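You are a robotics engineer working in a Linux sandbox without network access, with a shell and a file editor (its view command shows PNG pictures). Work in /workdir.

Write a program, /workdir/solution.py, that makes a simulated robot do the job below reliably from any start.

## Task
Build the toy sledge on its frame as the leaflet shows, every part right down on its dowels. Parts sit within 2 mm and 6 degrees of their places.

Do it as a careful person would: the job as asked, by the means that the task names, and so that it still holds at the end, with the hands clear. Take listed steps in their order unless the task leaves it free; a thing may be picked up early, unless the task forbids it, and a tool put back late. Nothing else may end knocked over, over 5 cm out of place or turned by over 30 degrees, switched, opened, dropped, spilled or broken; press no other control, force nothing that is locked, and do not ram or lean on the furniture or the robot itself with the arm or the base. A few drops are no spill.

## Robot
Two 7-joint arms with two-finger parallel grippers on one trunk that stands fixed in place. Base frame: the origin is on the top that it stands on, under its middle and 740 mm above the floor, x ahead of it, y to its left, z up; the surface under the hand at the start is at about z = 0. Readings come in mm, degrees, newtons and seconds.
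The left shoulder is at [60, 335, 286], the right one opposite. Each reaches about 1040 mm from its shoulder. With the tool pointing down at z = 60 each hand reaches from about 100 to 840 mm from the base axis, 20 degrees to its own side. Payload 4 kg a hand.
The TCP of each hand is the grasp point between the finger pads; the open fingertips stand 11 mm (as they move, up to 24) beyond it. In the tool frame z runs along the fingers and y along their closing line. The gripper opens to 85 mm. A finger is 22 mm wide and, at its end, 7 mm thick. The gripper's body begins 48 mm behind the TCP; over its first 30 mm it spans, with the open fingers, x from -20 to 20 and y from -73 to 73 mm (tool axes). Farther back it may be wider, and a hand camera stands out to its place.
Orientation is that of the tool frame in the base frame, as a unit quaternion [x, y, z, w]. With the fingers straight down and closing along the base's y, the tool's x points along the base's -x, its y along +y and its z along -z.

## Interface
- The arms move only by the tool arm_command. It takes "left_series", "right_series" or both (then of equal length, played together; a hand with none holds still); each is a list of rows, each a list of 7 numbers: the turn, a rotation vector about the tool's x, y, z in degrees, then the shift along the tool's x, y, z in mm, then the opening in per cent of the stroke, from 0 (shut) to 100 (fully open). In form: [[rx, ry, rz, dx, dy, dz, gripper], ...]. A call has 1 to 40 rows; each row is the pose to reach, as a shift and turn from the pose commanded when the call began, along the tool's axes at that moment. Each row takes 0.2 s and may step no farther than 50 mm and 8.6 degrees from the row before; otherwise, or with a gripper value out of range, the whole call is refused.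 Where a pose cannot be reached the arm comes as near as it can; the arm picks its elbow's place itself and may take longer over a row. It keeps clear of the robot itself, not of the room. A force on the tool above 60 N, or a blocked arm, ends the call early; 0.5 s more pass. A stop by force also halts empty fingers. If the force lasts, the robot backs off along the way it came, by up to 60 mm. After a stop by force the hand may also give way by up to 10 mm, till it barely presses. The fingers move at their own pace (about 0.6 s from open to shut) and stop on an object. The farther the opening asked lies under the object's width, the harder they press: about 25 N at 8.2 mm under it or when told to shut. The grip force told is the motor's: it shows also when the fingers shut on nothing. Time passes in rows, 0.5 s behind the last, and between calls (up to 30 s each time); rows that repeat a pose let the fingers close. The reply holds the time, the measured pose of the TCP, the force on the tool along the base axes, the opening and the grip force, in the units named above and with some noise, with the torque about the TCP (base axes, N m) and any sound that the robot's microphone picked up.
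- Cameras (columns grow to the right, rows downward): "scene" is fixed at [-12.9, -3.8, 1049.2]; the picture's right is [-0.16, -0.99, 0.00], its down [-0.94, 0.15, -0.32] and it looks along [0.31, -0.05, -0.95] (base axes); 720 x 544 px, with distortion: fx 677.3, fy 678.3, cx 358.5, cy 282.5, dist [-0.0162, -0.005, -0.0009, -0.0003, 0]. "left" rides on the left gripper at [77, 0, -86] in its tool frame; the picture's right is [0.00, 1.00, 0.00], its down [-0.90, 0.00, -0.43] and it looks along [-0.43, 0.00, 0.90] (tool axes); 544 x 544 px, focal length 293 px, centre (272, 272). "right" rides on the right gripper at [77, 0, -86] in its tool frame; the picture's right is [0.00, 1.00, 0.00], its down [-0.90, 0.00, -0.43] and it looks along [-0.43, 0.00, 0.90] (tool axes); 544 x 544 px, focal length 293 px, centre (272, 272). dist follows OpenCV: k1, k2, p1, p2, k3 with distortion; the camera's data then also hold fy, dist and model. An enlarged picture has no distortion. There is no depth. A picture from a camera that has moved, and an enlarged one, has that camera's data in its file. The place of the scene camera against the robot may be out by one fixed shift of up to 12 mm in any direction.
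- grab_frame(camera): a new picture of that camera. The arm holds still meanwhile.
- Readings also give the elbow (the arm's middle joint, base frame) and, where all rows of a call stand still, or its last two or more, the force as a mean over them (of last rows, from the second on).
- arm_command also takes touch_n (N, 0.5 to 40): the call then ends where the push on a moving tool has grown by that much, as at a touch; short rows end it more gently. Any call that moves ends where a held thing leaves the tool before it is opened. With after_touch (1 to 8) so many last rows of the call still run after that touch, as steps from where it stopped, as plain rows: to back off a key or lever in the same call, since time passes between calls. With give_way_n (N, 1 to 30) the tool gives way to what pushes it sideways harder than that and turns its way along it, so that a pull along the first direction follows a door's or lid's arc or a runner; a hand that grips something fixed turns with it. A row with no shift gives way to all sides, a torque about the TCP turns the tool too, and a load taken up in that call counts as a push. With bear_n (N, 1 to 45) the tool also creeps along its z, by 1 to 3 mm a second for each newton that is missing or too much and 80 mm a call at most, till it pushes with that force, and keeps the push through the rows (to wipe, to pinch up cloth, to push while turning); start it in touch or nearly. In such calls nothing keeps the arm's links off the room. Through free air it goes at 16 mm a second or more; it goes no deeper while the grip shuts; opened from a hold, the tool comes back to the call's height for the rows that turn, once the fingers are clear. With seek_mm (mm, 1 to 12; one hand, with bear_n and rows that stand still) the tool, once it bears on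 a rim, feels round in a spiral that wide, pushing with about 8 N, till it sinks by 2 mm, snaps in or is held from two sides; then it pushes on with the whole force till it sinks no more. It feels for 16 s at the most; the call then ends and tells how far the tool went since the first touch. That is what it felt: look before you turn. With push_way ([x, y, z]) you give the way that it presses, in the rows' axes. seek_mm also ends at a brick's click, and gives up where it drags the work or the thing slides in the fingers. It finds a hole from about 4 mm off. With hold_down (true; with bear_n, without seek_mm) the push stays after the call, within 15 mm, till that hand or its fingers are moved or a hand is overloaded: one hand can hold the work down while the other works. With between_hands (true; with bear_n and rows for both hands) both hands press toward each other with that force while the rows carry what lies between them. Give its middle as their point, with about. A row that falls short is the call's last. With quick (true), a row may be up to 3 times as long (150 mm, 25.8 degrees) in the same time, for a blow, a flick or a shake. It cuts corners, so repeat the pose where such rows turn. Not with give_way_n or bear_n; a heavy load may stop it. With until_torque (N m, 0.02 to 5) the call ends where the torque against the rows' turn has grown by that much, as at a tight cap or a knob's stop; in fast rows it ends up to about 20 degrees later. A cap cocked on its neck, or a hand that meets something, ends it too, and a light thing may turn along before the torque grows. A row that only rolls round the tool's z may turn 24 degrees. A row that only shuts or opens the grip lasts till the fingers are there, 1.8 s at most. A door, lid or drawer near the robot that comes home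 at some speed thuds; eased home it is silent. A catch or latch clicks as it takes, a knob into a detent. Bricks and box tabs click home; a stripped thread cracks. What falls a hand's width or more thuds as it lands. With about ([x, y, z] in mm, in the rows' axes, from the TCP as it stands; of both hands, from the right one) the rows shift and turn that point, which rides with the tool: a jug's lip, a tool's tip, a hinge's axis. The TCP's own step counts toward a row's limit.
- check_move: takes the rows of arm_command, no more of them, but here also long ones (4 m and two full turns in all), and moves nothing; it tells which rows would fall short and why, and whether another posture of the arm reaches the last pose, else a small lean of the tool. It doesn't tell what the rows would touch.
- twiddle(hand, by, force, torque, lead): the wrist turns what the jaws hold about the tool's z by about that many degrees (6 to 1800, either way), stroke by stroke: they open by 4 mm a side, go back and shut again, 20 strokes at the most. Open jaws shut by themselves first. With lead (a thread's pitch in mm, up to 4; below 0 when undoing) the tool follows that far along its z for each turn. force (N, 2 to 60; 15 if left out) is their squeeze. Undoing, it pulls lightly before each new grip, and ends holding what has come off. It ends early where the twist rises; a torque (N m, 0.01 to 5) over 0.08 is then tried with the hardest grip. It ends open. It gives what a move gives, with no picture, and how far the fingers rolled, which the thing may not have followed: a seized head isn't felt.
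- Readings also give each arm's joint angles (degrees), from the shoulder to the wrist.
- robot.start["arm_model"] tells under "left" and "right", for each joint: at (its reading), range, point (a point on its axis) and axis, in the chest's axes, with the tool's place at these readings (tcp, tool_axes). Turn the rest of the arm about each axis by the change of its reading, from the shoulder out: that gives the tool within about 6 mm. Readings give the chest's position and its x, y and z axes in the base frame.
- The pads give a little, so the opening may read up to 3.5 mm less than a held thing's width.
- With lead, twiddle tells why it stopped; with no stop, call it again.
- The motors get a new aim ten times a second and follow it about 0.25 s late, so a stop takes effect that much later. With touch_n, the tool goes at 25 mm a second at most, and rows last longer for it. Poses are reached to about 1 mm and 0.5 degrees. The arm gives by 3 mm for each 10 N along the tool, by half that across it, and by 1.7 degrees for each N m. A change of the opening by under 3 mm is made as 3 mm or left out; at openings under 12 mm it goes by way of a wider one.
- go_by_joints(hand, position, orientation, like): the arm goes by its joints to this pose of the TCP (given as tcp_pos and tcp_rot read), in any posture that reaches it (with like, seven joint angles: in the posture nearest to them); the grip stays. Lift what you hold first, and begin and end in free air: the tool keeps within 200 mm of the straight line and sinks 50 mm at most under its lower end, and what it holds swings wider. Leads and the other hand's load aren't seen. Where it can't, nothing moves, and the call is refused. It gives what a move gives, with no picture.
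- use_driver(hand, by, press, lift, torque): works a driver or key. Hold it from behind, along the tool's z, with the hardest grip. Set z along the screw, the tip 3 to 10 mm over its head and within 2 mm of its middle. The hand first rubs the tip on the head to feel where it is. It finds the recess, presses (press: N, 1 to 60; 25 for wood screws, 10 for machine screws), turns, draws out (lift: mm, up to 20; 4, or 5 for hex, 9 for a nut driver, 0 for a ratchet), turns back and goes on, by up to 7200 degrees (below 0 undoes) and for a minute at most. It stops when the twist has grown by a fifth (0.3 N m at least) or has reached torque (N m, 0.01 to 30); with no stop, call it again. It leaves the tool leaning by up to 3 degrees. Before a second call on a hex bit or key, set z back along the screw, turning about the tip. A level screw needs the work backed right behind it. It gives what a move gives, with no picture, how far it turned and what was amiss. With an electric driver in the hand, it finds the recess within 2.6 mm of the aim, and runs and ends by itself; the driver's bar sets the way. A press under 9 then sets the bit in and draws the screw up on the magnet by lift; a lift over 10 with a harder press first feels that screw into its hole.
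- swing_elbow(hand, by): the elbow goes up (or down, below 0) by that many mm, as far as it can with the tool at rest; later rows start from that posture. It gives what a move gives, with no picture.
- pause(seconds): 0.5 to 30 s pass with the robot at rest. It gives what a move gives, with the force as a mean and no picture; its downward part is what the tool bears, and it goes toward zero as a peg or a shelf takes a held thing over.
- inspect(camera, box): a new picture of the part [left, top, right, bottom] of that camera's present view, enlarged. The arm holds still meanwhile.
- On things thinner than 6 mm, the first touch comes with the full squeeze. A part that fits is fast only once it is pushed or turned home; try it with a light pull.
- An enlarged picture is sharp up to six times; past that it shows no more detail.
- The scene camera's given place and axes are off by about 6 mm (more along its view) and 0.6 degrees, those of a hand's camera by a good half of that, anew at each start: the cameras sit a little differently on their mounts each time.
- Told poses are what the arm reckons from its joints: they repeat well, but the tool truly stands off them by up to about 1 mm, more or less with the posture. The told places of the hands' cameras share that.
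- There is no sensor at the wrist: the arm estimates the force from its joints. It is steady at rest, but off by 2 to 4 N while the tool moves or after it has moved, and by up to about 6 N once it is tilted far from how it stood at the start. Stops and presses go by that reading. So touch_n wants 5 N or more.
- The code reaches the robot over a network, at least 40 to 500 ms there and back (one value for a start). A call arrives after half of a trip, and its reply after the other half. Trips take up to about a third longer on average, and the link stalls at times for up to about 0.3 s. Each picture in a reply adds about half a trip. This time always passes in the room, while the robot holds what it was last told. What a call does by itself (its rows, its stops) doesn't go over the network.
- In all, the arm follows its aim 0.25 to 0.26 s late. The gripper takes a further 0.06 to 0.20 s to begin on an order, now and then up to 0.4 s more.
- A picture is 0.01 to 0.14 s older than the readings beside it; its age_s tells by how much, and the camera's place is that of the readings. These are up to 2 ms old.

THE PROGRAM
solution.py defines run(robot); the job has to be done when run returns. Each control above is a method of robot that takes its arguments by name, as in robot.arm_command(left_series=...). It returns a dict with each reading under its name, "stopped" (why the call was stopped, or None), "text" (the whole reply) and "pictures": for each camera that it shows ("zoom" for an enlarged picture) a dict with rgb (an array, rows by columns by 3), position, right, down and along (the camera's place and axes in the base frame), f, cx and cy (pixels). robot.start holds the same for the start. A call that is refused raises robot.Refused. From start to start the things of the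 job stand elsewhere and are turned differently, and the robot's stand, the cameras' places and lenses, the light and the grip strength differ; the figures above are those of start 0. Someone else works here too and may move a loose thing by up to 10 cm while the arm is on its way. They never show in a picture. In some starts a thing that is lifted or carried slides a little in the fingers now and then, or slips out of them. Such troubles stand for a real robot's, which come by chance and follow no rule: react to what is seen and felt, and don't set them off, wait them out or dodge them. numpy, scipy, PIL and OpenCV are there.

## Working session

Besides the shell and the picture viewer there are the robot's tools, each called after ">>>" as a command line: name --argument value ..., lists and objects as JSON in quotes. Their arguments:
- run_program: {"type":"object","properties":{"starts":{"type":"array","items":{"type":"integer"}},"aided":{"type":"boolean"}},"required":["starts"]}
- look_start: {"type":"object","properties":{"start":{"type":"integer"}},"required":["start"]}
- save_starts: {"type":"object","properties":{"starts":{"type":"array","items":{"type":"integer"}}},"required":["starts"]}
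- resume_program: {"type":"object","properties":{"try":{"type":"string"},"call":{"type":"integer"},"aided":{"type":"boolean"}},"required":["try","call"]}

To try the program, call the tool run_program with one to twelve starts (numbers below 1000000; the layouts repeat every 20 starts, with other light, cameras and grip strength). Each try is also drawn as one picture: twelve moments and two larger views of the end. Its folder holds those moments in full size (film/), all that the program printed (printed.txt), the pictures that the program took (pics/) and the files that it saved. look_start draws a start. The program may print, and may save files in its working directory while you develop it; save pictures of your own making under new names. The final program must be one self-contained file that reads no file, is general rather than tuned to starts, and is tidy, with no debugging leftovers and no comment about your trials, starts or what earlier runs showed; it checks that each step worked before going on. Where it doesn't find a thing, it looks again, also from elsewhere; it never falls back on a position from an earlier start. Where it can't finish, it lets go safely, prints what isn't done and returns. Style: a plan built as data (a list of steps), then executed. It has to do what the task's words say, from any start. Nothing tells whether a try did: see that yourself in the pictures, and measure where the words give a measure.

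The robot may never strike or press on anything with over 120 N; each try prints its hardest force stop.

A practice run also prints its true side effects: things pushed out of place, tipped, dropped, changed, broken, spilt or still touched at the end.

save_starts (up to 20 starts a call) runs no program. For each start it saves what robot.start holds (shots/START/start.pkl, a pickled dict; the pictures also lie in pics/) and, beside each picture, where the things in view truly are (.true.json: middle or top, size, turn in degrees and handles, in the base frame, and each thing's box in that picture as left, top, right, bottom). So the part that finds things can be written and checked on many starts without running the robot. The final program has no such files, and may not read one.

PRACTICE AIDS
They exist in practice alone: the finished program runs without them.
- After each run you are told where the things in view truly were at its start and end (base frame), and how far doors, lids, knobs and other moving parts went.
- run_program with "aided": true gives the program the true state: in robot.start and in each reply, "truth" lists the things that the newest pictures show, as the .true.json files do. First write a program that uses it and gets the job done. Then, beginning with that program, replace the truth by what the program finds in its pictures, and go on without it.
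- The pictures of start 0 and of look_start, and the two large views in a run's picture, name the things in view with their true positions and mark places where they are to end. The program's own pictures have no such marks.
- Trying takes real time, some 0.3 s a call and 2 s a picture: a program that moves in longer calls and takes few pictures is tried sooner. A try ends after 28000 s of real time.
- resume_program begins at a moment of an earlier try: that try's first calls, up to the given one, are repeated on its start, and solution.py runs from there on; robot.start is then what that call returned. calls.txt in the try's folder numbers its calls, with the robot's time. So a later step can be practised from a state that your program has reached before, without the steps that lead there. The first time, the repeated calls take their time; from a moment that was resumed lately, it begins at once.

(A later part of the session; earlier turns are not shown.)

```bash
cd /workdir && ls -la . src && wc -l src/*.py && cat src/a_base.py src/b_shapes.py src/c_kit.py
```

```text
.:
total 140
drwxr-xr-x  9 agent agent  4096 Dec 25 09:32 .
drwxr-xr-x 22 root  root   4096 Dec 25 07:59 ..
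drwx------  3 agent agent  4096 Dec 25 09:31 .config
-rw-r--r--  1 agent agent  2549 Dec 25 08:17 bundle.py
-rw-r--r--  1 agent agent  1793 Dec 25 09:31 dev.py
-rw-r--r--  1 agent agent  1802 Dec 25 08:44 exp.py
drwxr-xr-x  2 agent agent  4096 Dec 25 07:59 pics
drwxr-xr-x 16 agent agent  4096 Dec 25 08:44 runs
drwxr-xr-x 22 agent agent  4096 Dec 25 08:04 shots
-rw-r--r--  1 agent agent 46786 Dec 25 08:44 solution.py
drwxr-xr-x  2 agent agent  4096 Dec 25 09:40 src
drwxr-xr-x  3 agent agent  4096 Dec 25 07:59 start0
-rw-r--r--  1 agent agent  1334 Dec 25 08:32 t1.py
-rw-r--r--  1 agent agent   472 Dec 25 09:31 t10.py
-rw-r--r--  1 agent agent  2612 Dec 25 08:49 t2.py
-rw-r--r--  1 agent agent  1737 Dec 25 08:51 t3.py
-rw-r--r--  1 agent agent   979 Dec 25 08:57 t4.py
-rw-r--r--  1 agent agent   705 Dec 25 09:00 t5.py
-rw-r--r--  1 agent agent  1483 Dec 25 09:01 t6.py
-rw-r--r--  1 agent agent   759 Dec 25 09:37 t7.py
-rw-r--r--  1 agent agent   390 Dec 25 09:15 t8.py
-rw-r--r--  1 agent agent  1219 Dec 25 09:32 t9.py
drwxr-xr-x  2 agent agent  4096 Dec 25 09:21 tmp

src:
total 92
drwxr-xr-x 2 agent agent  4096 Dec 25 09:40 .
drwxr-xr-x 9 agent agent  4096 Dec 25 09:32 ..
-rw-r--r-- 1 agent agent  3001 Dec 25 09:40 a_base.py
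-rw-r--r-- 1 agent agent  4949 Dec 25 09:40 b_shapes.py
-rw-r--r-- 1 agent agent  6247 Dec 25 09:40 c_kit.py
-rw-r--r-- 1 agent agent 13637 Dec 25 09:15 d_fit.py
-rw-r--r-- 1 agent agent  7370 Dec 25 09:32 e_find.py
-rw-r--r-- 1 agent agent  4540 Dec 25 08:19 f_kin.py
-rw-r--r-- 1 agent agent  6909 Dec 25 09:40 g_world.py
-rw-r--r-- 1 agent agent 14311 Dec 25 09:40 h_arm.py
-rw-r--r-- 1 agent agent  7723 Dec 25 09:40 i_grasp.py
   92 src/a_base.py
  104 src/b_shapes.py
  120 src/c_kit.py
  261 src/d_fit.py
  134 src/e_find.py
   79 src/f_kin.py
  139 src/g_world.py
  268 src/h_arm.py
  150 src/i_grasp.py
 1347 total
"""Builds the toy sledge on its frame, part by part, in the order of the leaflet.

Every part is found in the hand cameras' pictures, measured by fitting its known shape to the
edges seen, taken, measured again in the fingers, set on its dowels, pressed home and checked.
Lengths are in mm and angles in degrees; a pose is a 4 x 4 matrix in the base frame.
"""
import functools
import itertools
from dataclasses import dataclass, field, replace

import cv2
import numpy as np
from scipy import ndimage
from scipy.optimize import least_squares
from scipy.spatial import ConvexHull, cKDTree
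from scipy.spatial.transform import Rotation

# ----------------------------------------------------------------------------------------------
# Poses
# ----------------------------------------------------------------------------------------------

X, Y, Z = np.eye(3)


def unit(v):
    v = np.asarray(v, float)
    return v / np.maximum(np.linalg.norm(v, axis=-1, keepdims=True), 1e-12)


def turn(axis, degrees):
    """The rotation matrix for so many degrees about an axis."""
    return Rotation.from_rotvec(unit(axis) * np.radians(degrees)).as_matrix()


def pose_of(position=(0, 0, 0), rotation=np.eye(3)):
    pose = np.eye(4)
    pose[:3, :3] = rotation
    pose[:3, 3] = position
    return pose


def inverse(pose):
    return pose_of(-pose[:3, :3].T @ pose[:3, 3], pose[:3, :3].T)


def carry(pose, points):
    """The points, given in a pose's own axes, in the axes that the pose is given in."""
    return np.asarray(points, float) @ pose[:3, :3].T + pose[:3, 3]


def shifted(pose, shift):
    return pose_of(pose[:3, 3] + shift, pose[:3, :3])


def nudged(pose, step):
    """The pose turned about its origin by step[:3] (radians) and shifted by step[3:]."""
    return pose_of(pose[:3, 3] + step[3:], Rotation.from_rotvec(step[:3]).as_matrix() @ pose[:3, :3])


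def step_between(start, end):
    """The step that nudges start to end."""
    spin = Rotation.from_matrix(end[:3, :3] @ start[:3, :3].T).as_rotvec()
    return np.r_[spin, end[:3, 3] - start[:3, 3]]


def gap_between(start, end):
    """How far two poses are apart: (mm, degrees)."""
    step = step_between(start, end)
    return np.linalg.norm(step[3:]), np.degrees(np.linalg.norm(step[:3]))


def angle_between(a, b):
    return np.degrees(np.arccos(np.clip(unit(a) @ unit(b), -1, 1)))


def swing(a, b):
    """The smallest rotation that takes direction a to direction b."""
    axis = np.cross(a, b)
    if np.linalg.norm(axis) < 1e-9:
        axis = np.cross(a, X if abs(unit(a)[0]) < 0.9 else Y)
    return turn(axis, angle_between(a, b))


def heading(direction):
    return np.degrees(np.arctan2(direction[1], direction[0]))


def pointing_down(yaw, pitch=0.0):
    """Tool axes with the fingers down. At yaw 0 the camera is on the robot's side; a positive
    pitch leans the hand toward its camera, so that at 25 degrees that looks straight down."""
    return turn(Z, yaw) @ np.diag([-1.0, 1.0, -1.0]) @ turn(Y, pitch)


# ----------------------------------------------------------------------------------------------
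# Shapes: unions of convex solids, with the edges that a camera can see of them
# ----------------------------------------------------------------------------------------------

class Solid:
    """The convex hull of some points."""

    def __init__(self, points):
        self.points = np.asarray(points, float)
        self.hull = ConvexHull(self.points)
        self.planes = np.unique(np.round(self.hull.equations, 6), axis=0)
        self.centre = (self.points.min(0) + self.points.max(0)) / 2
        self.radius = np.linalg.norm(self.points - self.centre, axis=1).max()

    def distance(self, points):
        """A lower bound of the points' distances from the solid; below zero inside it."""
        return (points @ self.planes[:, :3].T + self.planes[:, 3]).max(axis=1)

    def hides(self, eye, points):
        """Which of the points the solid hides from the eye."""
        rays = points - eye
        lengths = np.linalg.norm(rays, axis=1)
        rays = rays / lengths[:, None]
        hidden = np.zeros(len(points), bool)
        near = np.linalg.norm(np.cross(rays, self.centre - eye), axis=1) < self.radius
        if near.any():
            outside = self.planes[:, :3] @ eye + self.planes[:, 3] + 0.06
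            rates = rays[near] @ self.planes[:, :3].T
            rates[np.abs(rates) < 1e-9] = 1e-9
            crossing = -outside / rates
            enters = np.where(rates < 0, crossing, 0).max(axis=1)
            leaves = np.where(rates > 0, crossing, np.inf).min(axis=1)
            hidden[near] = enters < np.minimum(leaves, lengths[near] - 0.2)
        return hidden

    def edges(self):
        """Every edge as (one end, other end, one face's normal, other face's normal)."""
        normals = self.hull.equations[:, :3]
        for i, (corners, neighbours) in enumerate(zip(self.hull.simplices, self.hull.neighbors)):
            for k, j in enumerate(neighbours):
                if j > i and normals[i] @ normals[j] < 0.99999:
                    yield (*self.points[np.delete(corners, k)], normals[i], normals[j])


def box(xs, ys, zs):
    return Solid(list(itertools.product(xs, ys, zs)))


def ring(radius, z, centre=(0, 0), sides=32):
    angles = np.arange(sides) * 2 * np.pi / sides
    return np.c_[centre[0] + radius * np.cos(angles), centre[1] + radius * np.sin(angles), np.full(sides, z)]


def turned(profile, centre=(0, 0), sides=32):
    """A solid of revolution about z from its (radius, height) profile."""
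    return Solid(np.vstack([ring(radius, z, centre, sides) for radius, z in profile]))


class Shape:
    """A rigid thing: its solids, and its holes as (centre, outward normal along z, radius)."""

    def __init__(self, solids, holes=(), spacing=2.0):
        self.solids = solids
        edges = [edge for solid in solids for edge in solid.edges()]
        hole_edges = []
        for centre, normal, radius in holes:
            rim = ring(radius, centre[2], centre, 24)
            hole_edges += [(a, b, normal, normal) for a, b in zip(rim, np.roll(rim, 1, axis=0))]
        rows = []
        for index, (a, b, one, other) in enumerate(edges + hole_edges):
            length = np.linalg.norm(b - a)
            count = int(np.ceil(length / spacing))
            for share in (np.arange(count) + 0.5) / count:
                rows.append(np.r_[a + share * (b - a), unit(b - a), one, other, length / count, index >= len(edges)])
        rows = np.array(rows)
        self.points, self.tangents, self.normals, self.other_normals = np.split(rows[:, :12], 4, axis=1)
        self.lengths, self.on_hole = rows[:, 12], rows[:, 13] > 0
        self.sharp = (self.normals * self.other_normals).sum(axis=1) < 0.8
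        self.corners = np.vstack([solid.points for solid in solids])
        self.centre = (self.corners.min(0) + self.corners.max(0)) / 2
        self.radius = np.linalg.norm(self.corners - self.centre, axis=1).max()
        self.cloud = self.points[np.unique(np.round(self.points / 4), axis=0, return_index=True)[1]]

    def at(self, pose):
        """The solids, as blockers of a view."""
        return [(solid, pose) for solid in self.solids]

    def seen_from(self, eye):
        """Indices of the edge points seen from the eye, and whether each is on an outline."""
        rays = eye - self.points
        front = (rays * self.normals).sum(axis=1) > 0
        other_front = (rays * self.other_normals).sum(axis=1) > 0
        outline = (front != other_front) | (self.on_hole & front)
        index = np.flatnonzero(outline | (self.sharp & front & other_front))
        for solid in self.solids:
            index = index[~solid.hides(eye, self.points[index])]
        return index, outline[index]



def joined(pairs):
    """One shape out of (shape, pose) pairs."""
    return Shape([Solid(carry(pose, solid.points)) for shape, pose in pairs for solid in shape.solids])

# ----------------------------------------------------------------------------------------------
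# The kit
# ----------------------------------------------------------------------------------------------
# The frame's origin lies midway between its dowels, level with the tops of its two beams, and
# its x points to the curled front.

DOWEL_X, DOWEL_Y = 56.0, 36.0
BAR = 9.0  # thickness of the slats, the rails and the back rest's foot
POST_BODY, POST_LENGTH = 42.0, 60.0
KNOB_RADIUS, KNOB_FLAT = 11.0, 8.5
HOLE_RADIUS = 3.25
BOARD_TOP, BEAM_TOP = 9.0, 57.0


def dowel(foot, top, centre=(0, 0)):
    return turned([(3, foot), (3, top - 1.8), (1.8, top)], centre, 24)


def bar(length, width, hole_x, extra=()):
    """A flat bar with cut corners and two holes, about its middle."""
    outline = [(length / 2, width / 2 - 3), (length / 2 - 3, width / 2)]
    signs = list(itertools.product((-1, 1), repeat=3))
    body = Solid([np.array([x, y, BAR / 2]) * sign for x, y in outline for sign in signs])
    holes = [((x, 0, side * BAR / 2), side * Z, HOLE_RADIUS) for x in (-hole_x, hole_x) for side in (-1, 1)]
    return Shape([body, *extra], holes)


def back_rest():
    arch = [(26 * np.cos(angle), 18.4 + 18 * np.sin(angle)) for angle in np.linspace(0, np.pi, 13)]
    plate = Solid([(x, y, z) for x, z in arch + [(26, BAR / 2), (-26, BAR / 2)] for y in (-3, 3)])
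    return bar(92, 15, DOWEL_Y, [plate])


def post():
    profile = [(7.5, 0), (7.5, 13), (5.1, 16), (7.2, 22), (7.2, 31), (5.2, 36), (7, 38), (7, POST_BODY)]
    solids = [turned(profile[0:3]), turned(profile[2:6]), turned(profile[5:]), dowel(POST_BODY, POST_LENGTH)]
    return Shape(solids, [((0, 0, 0), -Z, HOLE_RADIUS)])


def knob():
    latitudes = np.linspace(-np.arcsin(KNOB_FLAT / KNOB_RADIUS), 1.5, 13)
    profile = [(KNOB_RADIUS * np.cos(angle), KNOB_RADIUS * np.sin(angle)) for angle in latitudes]
    return Shape([turned(profile)], [((0, 0, -KNOB_FLAT), -Z, HOLE_RADIUS)])


def runners():
    """The two runners with their legs and curls, as flat pieces."""
    outer = [(80, -48), (102, -42), (120, -28), (129, -8), (126, 10), (114, 21), (95, 21)]
    inner = [(79, -39), (98, -34), (113, -22), (120, -7), (118, 6), (110, 12), (95, 12)]
    pieces = [outer[i:i + 2] + inner[i:i + 2] for i in range(len(outer) - 1)]
    pieces += [[(-104, -48), (80, -48), (79, -39), (-104, -39)],
               [(-72, -39), (-42, -39), (-48, -12), (-66, -12)], [(41, -39), (70, -39), (66, -12), (46, -12)]]
    return Shape([Solid([(x, side * y, z) for x, z in piece for y in (33, 39)]) for piece in pieces for side in (-1, 1)])


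FRAME = Shape([box((x - 9.9, x + 9.9), (-47.9, 47.9), (-11.6, 0)) for x in (-DOWEL_X, DOWEL_X)]
              + [dowel(0, top, (x, y)) for x in (-DOWEL_X, DOWEL_X) for y, top in ((-DOWEL_Y, 20), (0, 9), (DOWEL_Y, 20))])
RUNNERS = runners()
BEAM = Shape([box((-9.9, 9.9), (-47.9, 47.9), (-11.6, 0))])

# The board's origin is the middle of its top, and its axes are those of the frame in its jig.
FRAME_ON_BOARD = pose_of((-11, 50, BEAM_TOP - BOARD_TOP))
BOARD = Shape([box((-400, 400), (-165, 165), (-BOARD_TOP, 0))], spacing=6)
JIG = Shape([box(xs, (50 - y, 50 + y), (0, 13)) for xs, y in (((-126, -116), 46), ((-82, -52), 33), ((20, 50), 33), ((92, 106), 46))]
            + [dowel(0, 8, (x, -90)) for x in (190, 240, 290, 340)])

# The leaflet's origin is the middle of its lower edge, and it leans back along its x.
LEAFLET = Shape([Solid([(x, y, z) for x, z in ((0, 0), (140, 265), (193, 0)) for y in (-210, 210)])], spacing=6)


@dataclass(eq=False)
class Hold:
    """A way for the fingers to hold a part, in the part's axes."""
    width: float
    depths: tuple  # how far the fingertips may reach past the point held, the best first
    axis: np.ndarray = None  # the closing line; if None, any line square to the part's z
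    points: tuple = ((0, 0, 0),)
    pitch: float = 0.0  # of the hand, at best


@dataclass(eq=False)
class Kind:
    """A kind of part. As built, its z points up and its holes open downward."""
    name: str
    shape: Shape
    colour: str
    holds: list  # it is built in by the first; by the others it can only be turned and set down
    likenesses: list  # the turns that leave it the same; none for a round part
    other_lies: list = field(default_factory=list)  # the turns from upright in which it can also lie
    rightings: tuple = (1, 0.45)  # the shares of the way to upright at which it may be set down
    least: float = 0.22  # the score from which a find is worth a closer look
    sure: float = 0.38  # the score from which it needs none

    @property
    def round(self):
        return not self.likenesses

    def nearest_likeness(self, pose, other):
        """The pose that leaves the part looking the same and is turned most like the other."""
        if self.round:
            return pose_of(pose[:3, 3], swing(other[:3, 2], pose[:3, 2]) @ other[:3, :3])
        return min((pose @ pose_of(rotation=likeness) for likeness in self.likenesses), key=lambda same: gap_between(same, other)[1])


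def bar_holds(width):
    along = [(x, 0, 0) for x in (0, 14, -14, 28, -28)]
    return [Hold(width, (2.5, 1.2, 0, -1.2), Y, along), Hold(BAR, (-3,), Z, along)]


HALF_TURNS = [np.eye(3), turn(Z, 180), turn(X, 180), turn(Y, 180)]
SLAT_SHAPE = bar(170, 20, DOWEL_X)
WHITE_SLAT = Kind("white slat", SLAT_SHAPE, "white", bar_holds(20), HALF_TURNS, [turn(X, 90)])
RED_SLAT = Kind("red slat", SLAT_SHAPE, "red", bar_holds(20), HALF_TURNS, [turn(X, 90)])
RAIL = Kind("side rail", bar(140, 15, DOWEL_X), "green", bar_holds(15), HALF_TURNS, [turn(X, 90)], least=0.2, sure=0.35)
BACK_REST = Kind("back rest", back_rest(), "red", [Hold(15, (2.5, 1.2, 0, -1.2), Y, ((0, 0, 0), (12, 0, 0), (-12, 0, 0))),
                                                   Hold(52, (5, 3.5), X, ((0, 0, 13),))], HALF_TURNS[:2], [turn(X, 98)], (1, 0))
POST = Kind("post", post(), "turned wood", [Hold(14.4, (9, 7, 5.5, 4.5, 3.5), None, ((0, 0, 27),), 15),
                                            Hold(POST_LENGTH, (5.5, 4.5, 3.5), Z, ((0, 0, 30),))], [], [turn(Y, 90.7)], (1, 0), 0.1, 0.24)
KNOB = Kind("knob", knob(), "gold", [Hold(2 * KNOB_RADIUS, (5.5, 4.5, 3.5), pitch=15)], [], [], (1, 0.85, 0.7, 0.55, 0.4))
```

```bash
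cd /workdir && cat src/d_fit.py src/e_find.py
```

```text
# ----------------------------------------------------------------------------------------------
# Pictures, and fitting a shape to the edges in them
# ----------------------------------------------------------------------------------------------

class View:
    """A picture, its camera's pose, and the (solid, pose) pairs of the hand in front of it."""

    def __init__(self, picture, camera, hand=()):
        self.rgb = np.asarray(picture["rgb"])
        self.focal, self.middle = picture["f"], np.array([picture["cx"], picture["cy"]]) - 0.5
        self.camera, self.hand = camera, list(hand)
        self.size = np.array(self.rgb.shape[1::-1])
        self._gradients = {}

    @property
    def eye(self):
        return self.camera[:3, 3]

    def project(self, points):
        """Pixels and depths of the points."""
        local = (points - self.eye) @ self.camera[:3, :3]
        depth = np.maximum(local[..., 2], 1e-3)
        return local[..., :2] / depth[..., None] * self.focal + self.middle, depth

    def inside(self, pixels, margin=3):
        return ((pixels >= margin) & (pixels <= self.size - 1 - margin)).all(axis=-1)

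    def on_level(self, pixels, height):
        """Where the pixels' rays meet a level plane."""
        pixels = np.asarray(pixels, float)
        rays = np.concatenate([(pixels - self.middle) / self.focal, np.ones_like(pixels[..., :1])], axis=-1)
        rays = rays @ self.camera[:3, :3].T
        return self.eye + rays * (height - self.eye[2]) / np.minimum(rays[..., 2:], -1e-3)

    def shows(self, points, blockers=()):
        """Which points are in the picture and hidden by neither the hand nor the blockers."""
        seen = self.inside(self.project(points)[0])
        for solid, pose in self.hand + list(blockers):
            back = inverse(pose)
            seen[seen] = ~solid.hides(carry(back, self.eye), carry(back, points[seen]))
        return seen

    def free_of(self, blockers):
        """A mask of the pixels that show neither the hand nor the blockers."""
        mask = np.ones(self.rgb.shape[:2], np.float32)
        for solid, pose in self.hand + list(blockers):
            pixels, depth = self.project(carry(pose, solid.points))
            if depth.max() > 20:
                cv2.fillConvexPoly(mask, cv2.convexHull(np.int32(pixels.clip(-2e4, 2e4).round())), 0)
        return cv2.erode(mask, np.ones((3, 3)))

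    def values(self, image, points):
        """The image's values where it shows the points, and zero for those outside it."""
        pixels = self.project(points)[0]
        columns, rows = np.clip(pixels.round(), 0, self.size - 1).astype(int).T
        return image[rows, columns] * self.inside(pixels, 8)

    def gradients(self, blur):
        """Per colour, the brightness gradients along columns and rows, and their noise level."""
        if blur not in self._gradients:
            smooth = cv2.GaussianBlur(self.rgb.astype(np.float32), (0, 0), blur)
            pair = [cv2.Scharr(smooth, cv2.CV_32F, *order) / 32 for order in ((1, 0), (0, 1))]
            noise = np.percentile(np.linalg.norm(pair[0][::3, ::3], axis=2), 45)
            self._gradients[blur] = pair[0], pair[1], max(float(noise), 0.15)
        return self._gradients[blur]

    def blurred(self, image, mm):
        return cv2.GaussianBlur(image, (0, 0), max(0.7, mm * self.ground_scale))

    def ground_scale(self):
        """Pixels a mm on the table in the middle of the picture."""
        return self.focal / np.clip(self.project(self.on_level(self.size / 2, 0))[1], 100, 600)

    def shades(self):
        return np.log(self.blurred(self.rgb.astype(np.float32), 0.7) + 6)

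    def structure(self):
        """Each pixel's squared gradient, and that times the cosine and sine of twice its direction."""
        gx, gy = (cv2.Scharr(self.shades, cv2.CV_32F, *order, scale=self.ground_scale / 32) for order in ((1, 0), (0, 1)))
        return np.dstack([value.mean(axis=2) for value in (gx ** 2 + gy ** 2, gx ** 2 - gy ** 2, 2 * gx * gy)])

    def slants(self):
        """The directions of the edges, faded where these are faint."""
        return self.blurred(self.structure[..., 1:] / (self.structure[..., :1] + FAINT ** 2), SLANT_BLUR)

    def colours(self):
        """How surely each pixel has each of the kit's colours. Turned wood differs from the
        table's by edges that run more than one way."""
        red, green, blue = cv2.split(self.shades)
        warm, yellow = red - green, green - blue
        pooled = self.blurred(self.structure, 4.0)
        crossing = np.sqrt(np.abs(pooled[..., 0] - np.linalg.norm(pooled[..., 1:], axis=2)) / 2)
        wood = ramp(warm, 0.0, 0.09) * ramp(yellow, 0.12, 0.2) * ramp(yellow, 0.85, 0.72)
        return {"red": ramp(warm - yellow, 0.15, 0.45), "green": ramp(np.minimum(yellow, 0.4) - 2 * warm, 0.35, 0.6),
                "white": ramp(blue - np.median(blue[:len(blue) // 2]), 0.2, 0.45), "gold": ramp(yellow, 0.55, 0.8),
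                "pale wood": ramp(red - self.blurred(red, 20), 0.05, 0.2) * ramp(warm, -0.02, 0.03),
                "turned wood": wood * ramp(crossing, 0.011, 0.024)}


FAINT = 0.03
SLANT_BLUR = 1.0


def ramp(values, low, high):
    return np.clip((values - low) / (high - low), 0, 1).astype(np.float32)


def sample(image, pixels):
    """The image's values at a two-dimensional array of pixels."""
    return cv2.remap(image, pixels.astype(np.float32), None, cv2.INTER_LINEAR, borderMode=cv2.BORDER_CONSTANT)


class EdgeMatches:
    """A shape's visible edge points in one view, each with the picture's edges across it."""

    def __init__(self, shape, pose, view, blockers, reach):
        self.view = view
        index, outline = shape.seen_from(carry(inverse(pose), view.eye))
        seen = view.shows(carry(pose, shape.points[index]), blockers)
        index, self.outline = index[seen], outline[seen]
        self.local = shape.points[index]
        self.count = len(index)
        if self.count == 0:
            return
        points = carry(pose, self.local)
        self.pixels, depth = view.project(points)
        self.scale = view.focal / np.median(depth)
        along = (view.project(points + 0.1 * shape.tangents[index] @ pose[:3, :3].T)[0] - self.pixels) / 0.1
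        self.extent = np.linalg.norm(along, axis=1) / self.scale * shape.lengths[index]
        self.weights = self.extent * np.where(shape.on_hole[index], 2.0, 1.0)
        along = unit(along)
        self.across = np.c_[-along[:, 1], along[:, 0]]

        span = int(np.ceil(reach * self.scale)) + 2
        steps = np.arange(-span, span + 1.0)
        by_column, by_row, noise = view.gradients(1.5 if self.scale > 6 else 1.0)
        line = self.pixels[:, None] + steps[:, None] * self.across[:, None]
        sides = [line + side * max(1.0, 0.3 * self.scale) * along[:, None] for side in (-1, 0, 1)]
        gx, gy = (sum(sample(image, side) for side in sides) / 3 for image in (by_column, by_row))
        strength = np.linalg.norm(gx * self.across[:, :1, None] + gy * self.across[:, 1:, None], axis=2)
        skew = np.linalg.norm(gx * along[:, :1, None] + gy * along[:, 1:, None], axis=2)
        before, here, after = strength[:, :-2], strength[:, 1:-1], strength[:, 2:]
        peak = (here >= before) & (here > after) & (here > 2.5 * noise) & (here > 1.4 * skew[:, 1:-1])
        self.offsets = steps[1:-1] + 0.5 * (before - after) / np.minimum(before - 2 * here + after, -1e-6) * peak
        self.merits = peak * here / (here + 10 * noise)

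    def residuals(self, pose, spread):
        """For each point, the distance in mm to its likeliest edge, and a weight."""
        moved = ((self.view.project(carry(pose, self.local))[0] - self.pixels) * self.across).sum(axis=1)
        misses = (self.offsets - moved[:, None]) / self.scale
        spread = max(spread, 0.6 / self.scale)
        likely = self.merits * np.exp(-0.5 * (misses / spread) ** 2)
        best = np.arange(self.count), likely.argmax(axis=1)
        return misses[best], likely[best] * self.weights

    def jacobian(self, pose, pivot):
        """How the points move across their edges, in mm, as the shape is nudged about a pivot."""
        points = carry(pose, self.local)
        axes = self.view.camera[:3, :3]
        local = (points - self.view.eye) @ axes
        slope = (self.across * local[:, :2]).sum(axis=1) / local[:, 2]
        by_shift = np.c_[self.across, -slope] * (self.view.focal / self.scale / local[:, 2:]) @ axes.T
        return np.c_[np.cross(points - pivot, by_shift), by_shift]

    def agreement(self, pose, steps, blur):
        """For each step that nudges the pose, how much of the edges would then lie on the picture's."""
        profile = ndimage.gaussian_filter1d(self.merits, max(0.7, blur * self.scale), axis=1, mode="constant")
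        profile = np.minimum(1, profile * 2.5 * max(0.7, blur * self.scale))
        profile[:, [0, -1]] = 0
        moved = steps @ self.jacobian(pose, pose[:3, 3]).T * self.scale + profile.shape[1] // 2
        columns = np.clip(np.round(moved), 0, profile.shape[1] - 1).astype(int)
        return profile[np.arange(self.count), columns] @ self.weights

    def support(self, pose, tolerance):
        """The length of outline that an edge confirms, and the whole length in view."""
        misses, weights = self.residuals(pose, tolerance)
        good = (np.abs(misses) < max(tolerance, 1.0 / self.scale)) & (weights > 0)
        return self.extent[good & self.outline].sum(), self.extent[self.outline].sum()


@dataclass
class Fit:
    pose: np.ndarray
    quality: float = 0.0  # share of the visible outline that lies on edges
    seen: float = 0.0  # length of the visible outline
    merit: float = 0.0  # the evidence for the pose, less the cost of its distance from the guess


EDGE_SCATTER = 0.35  # mm, of the edge found along one mm of outline
TRIAL_STEPS = np.random.default_rng(0).normal(size=(4000, 6)).clip(-2.5, 2.5)


def doubt(degrees, mm, axes=np.eye(3), pivot=(0, 0, 0)):
    """The covariance of a pose that may be off by so many degrees about the axes, turning about
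    a pivot (given from the pose's origin), and by so many mm along them."""
    spread = np.zeros((6, 6))
    spread[:3, :3] = axes * np.radians(degrees)
    spread[3:, :3] = np.cross(pivot, spread[:3, :3].T).T
    spread[3:, 3:] = axes * mm
    return spread @ spread.T


def refine(shape, guess, views, trust, blockers, pose):
    """Draws the pose onto the nearest edges, as far as the trust in the guess lets it."""
    for spread in (1.0, 0.5, 0.25):
        matches = [EdgeMatches(shape, pose, view, blockers, 3 * spread) for view in views]
        matches = [match for match in matches if match.count]
        if not matches:
            return Fit(pose)
        for _ in range(5):
            normal, right = trust.copy(), trust @ step_between(pose, guess)
            for match in matches:
                misses, weights = match.residuals(pose, spread)
                rows = match.jacobian(pose, pose[:3, 3])
                weighted = rows.T * weights / max(EDGE_SCATTER, spread) ** 2
                normal += weighted @ rows
                right += weighted @ misses
            pose = nudged(pose, np.linalg.solve(normal, right))
    good, seen = np.sum([match.support(pose, 0.35) for match in matches], axis=0)
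    off = step_between(guess, pose)
    evidence = sum(match.residuals(pose, 0.35)[1].sum() for match in matches)
    return Fit(pose, good / max(seen, 1e-6), seen, evidence - 0.5 * off @ trust @ off)


def measure(shape, guess, views, covariance, blockers=()):
    """Fits the shape's pose to the views, starting from the best of many poses round the guess."""
    steps = TRIAL_STEPS @ np.linalg.cholesky(covariance).T
    motions = np.cross(steps[:, None, :3], carry(guess, shape.cloud[::5]) - guess[:3, 3]) + steps[:, None, 3:]
    reach = np.percentile(np.linalg.norm(motions, axis=2), 97)
    matches = [EdgeMatches(shape, guess, view, blockers, reach + 1) for view in views]
    scores = sum((match.agreement(guess, steps, 0.3 + reach / 25) for match in matches if match.count), np.zeros(len(steps)))
    starts = [guess]
    for _ in range(4):
        best = scores.argmax()
        starts.append(nudged(guess, steps[best]))
        scores[np.linalg.norm(motions - motions[best], axis=2).mean(axis=1) < 0.8 + reach / 10] = -1
    trust = np.linalg.inv(covariance)
    return max((refine(shape, guess, views, trust, blockers, start) for start in starts), key=lambda fit: fit.merit)


def calibration(cameras, sightings):
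    """From the told poses of a hand's camera and the frame's poses as seen with them, the true
    camera in the told one's axes, the frame's pose, and the worst disagreement in mm."""
    def misses(unknowns):
        correction, frame = nudged(np.eye(4), unknowns[:6]), nudged(sightings[0], unknowns[6:])
        return np.array([step_between(frame, camera @ correction @ inverse(camera) @ seen)
                         for camera, seen in zip(cameras, sightings)]), correction, frame

    def weighted(unknowns):
        steps, _, frame = misses(unknowns)
        return np.r_[(steps / np.repeat([0.003, 0.3], 3)).ravel(), unknowns[:6] / np.repeat([0.01, 4], 3),
                     frame[:2, 2] / 0.004, (frame[2, 3] - BEAM_TOP) / 0.8]

    steps, correction, frame = misses(least_squares(weighted, np.zeros(12), x_scale="jac", loss="soft_l1", f_scale=2).x)
    return correction, frame, np.linalg.norm(steps[:, 3:], axis=1).max()


# ----------------------------------------------------------------------------------------------
# Finding a shape in a picture
# ----------------------------------------------------------------------------------------------

def grid(xs, ys, step, z=0.0):
    points = np.stack(np.meshgrid(np.arange(*xs, step), np.arange(*ys, step), [z]), axis=-1)
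    return points.reshape(-1, 3).astype(float)


def read_at(view, image, spots, offsets):
    """The image's values at each spot (rows) shifted by each offset (columns)."""
    origins, offsets = (np.float32(points @ view.camera[:3, :3]) for points in (spots - view.eye, offsets))
    x, y, depth = (origins[:, k, None] + offsets[:, k] for k in range(3))
    scale = view.focal / np.maximum(depth, 1)
    return cv2.remap(image, x * scale + float(view.middle[0]), y * scale + float(view.middle[1]), cv2.INTER_LINEAR)


def outline_match(shape, rotation, spots, view):
    """Up to 1, how well the view's edges run along the shape's outline, on all its sides, if it is
    so turned and has its middle at each of the spots, which lie near each other."""
    middle = spots.mean(axis=0)
    index, outline = shape.seen_from(shape.centre + (view.eye - middle) @ rotation)
    index = index[outline & ~shape.on_hole[index]]
    rim = (shape.points[index] - shape.centre) @ rotation.T
    pixels = view.project(middle + rim)[0]
    along = view.project(middle + rim + 0.1 * shape.tangents[index] @ rotation.T)[0] - pixels
    order = np.argsort(np.arctan2(*np.linalg.svd(pixels - pixels.mean(axis=0), full_matrices=False)[0].T[::-1]))
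    lengths = np.cumsum((np.linalg.norm(along, axis=1) * shape.lengths[index])[order])
    chosen = order[np.searchsorted(lengths, (np.arange(48) + 0.5) / 48 * lengths[-1])]
    angles = 2 * np.arctan2(along[chosen, 1], along[chosen, 0])
    wanted = -np.c_[np.cos(angles), np.sin(angles)].reshape(4, 24) / 12
    quarters = np.einsum("nqk,qk->nq", read_at(view, view.slants, spots, rim[chosen]).reshape(-1, 4, 24), wanted)
    return 0.6 * quarters.mean(axis=1) + 0.4 * quarters.min(axis=1)


def search(shape, colour, rotations, spots, views, blockers=()):
    """The score and the pose of the likeliest place for the shape's middle among the spots.
    The colour picks out a few places, and the outline decides among them."""
    shown, promise, images = [], 0.0, []
    for view in views:
        mask = view.free_of(blockers)
        images.append(view.colours[colour] * mask)
        shown.append(view.values(mask, spots) > 0)
        promise += view.values(view.blurred(images[-1], 2) - view.blurred(images[-1], 14), spots) * shown[-1]
    shown = np.array(shown)
    counts = shown.sum(axis=0) + 0.3
    keep = np.argsort(-promise / counts)[:min(12000, np.count_nonzero(promise / counts > 0.08))]
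    spots, shown, counts = spots[keep], shown[:, keep], counts[keep]
    pairs = [(view, image, visible) for view, image, visible in zip(views, images, shown) if visible.any()]
    if not pairs:
        return 0.0, None

    rim = shape.cloud[np.linspace(0, len(shape.cloud) - 1, 14).astype(int)] - shape.centre
    inner = rim * (1 - np.minimum(0.5, 10 / np.ptp(shape.corners, axis=0)))
    filled = np.zeros((len(rotations), len(spots)))
    for (view, image, visible), (row, rotation) in itertools.product(pairs, zip(filled, rotations)):
        row[visible] += read_at(view, image, spots[visible], inner @ rotation.T).mean(axis=1)
    filled /= counts
    tiles = np.floor(spots[:, :2] / (40 if len(rotations) == 1 else 100)) @ (1, 1000)
    groups = [(row[tiles == tile].max(), k, tile) for tile in np.unique(tiles) for k, row in enumerate(filled)]

    best = 0.0, None
    for most, k, tile in sorted(groups, reverse=True)[:120]:
        if most < 1.2 * best[0]:
            break
        within = np.flatnonzero((tiles == tile) & (filled[k] > 0.5 * most))
        scores = np.zeros(len(within))
        for view, _, visible in pairs:
            if visible[within].any():
                scores += outline_match(shape, rotations[k], spots[within], view) * visible[within]
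        scores *= np.minimum(1, filled[k, within] / 0.65) / counts[within]
        if len(scores) and scores.max() > best[0]:
            best = scores.max(), pose_of(spots[within[scores.argmax()]] - rotations[k] @ shape.centre, rotations[k])
    return best


def yawed(rotation, start, stop, step):
    return [turn(Z, yaw) @ rotation for yaw in np.arange(start, stop, step)]


def find_frame(views):
    """The frame's pose, from one of its beams and the edges of the rest of it, or None."""
    spots = grid((100, 750), (-500, 500), 3.0, BEAM_TOP + BEAM.centre[2])
    tried = []
    for view in views + views:
        beam = search(BEAM, "pale wood", yawed(np.eye(3), 0, 180, 5), spots, [view], tried)[1]
        if beam is None:
            continue
        fits = [measure(FRAME, beam @ pose_of((side * DOWEL_X, 0, 0)), [view], doubt((1, 1, 2), 5)) for side in (-1, 1)]
        best = max(fits, key=lambda fit: fit.merit)
        if best.quality > 0.7 and best.seen > 400:
            ways = [pose_of((*best.pose[:2, 3], BEAM_TOP), rotation)
                    for rotation in yawed(turn(Z, heading(best.pose[:3, 0])), 0, 360, 180)]
            return max(ways, key=lambda way: sum(measure(shape, pose, [other], doubt(0.7, 4), FRAME.at(way)).merit for other in views
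                                                 for shape, pose in ((RUNNERS, way), (BOARD, way @ inverse(FRAME_ON_BOARD)))))
        tried += BEAM.at(beam)
    return None


def find_leaflet(views, board):
    """The leaflet's pose behind the board, from the white along the foot of its page, or None."""
    row = np.linspace(-206, 206, 30)
    page = [(0.53 * z, y, z) for y in row for z in (3, 14)] + [(0.53 * z, y, z) for y in (-206, 206) for z in range(20, 70, 10)]
    beside = [(x, y, 0) for y in row for x in (-3, -9)] + [(0.53 * z, y, z) for y in (-216, 216) for z in range(0, 70, 8)]
    points, signs = np.array(page + beside), np.repeat([1, -1], [len(page), len(beside)])
    spots = carry(board, grid((-300, 300), (165, 300), 3.0, -BOARD_TOP))
    rotations = yawed(board[:3, :3], 78, 103, 1.5)
    scores = np.zeros((len(rotations), len(spots)))
    for view in views:
        evidence = (2 * view.colours["white"] - 1) * view.free_of([])
        for row, rotation in zip(scores, rotations):
            row += read_at(view, evidence, spots, points @ rotation.T) @ signs
    which, where = np.unravel_index(scores.argmax(), scores.shape)
    return pose_of(spots[where], rotations[which]) if scores.max() > 40 else None


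def resting_height(shape, rotation):
    """How high the shape's middle is over the ground that it rests on."""
    return -((shape.corners - shape.centre) @ rotation[2]).min()


def likeliest(kind, spots, views, blockers):
    """The score and the pose of the likeliest part of a kind that rests on one of the spots."""
    best = 0.0, None
    for lie in [np.eye(3), *kind.other_lies]:
        upright = lie[2, 2] > 0.9
        rotations = [lie] if kind.round and upright else yawed(lie, 0, 180 if upright else 360, 280 / kind.shape.radius)
        found = search(kind.shape, kind.colour, rotations, spots + Z * resting_height(kind.shape, lie), views, blockers)
        best = max(best, found, key=lambda pair: pair[0])
        if best[0] > kind.sure:
            break
    return best
```

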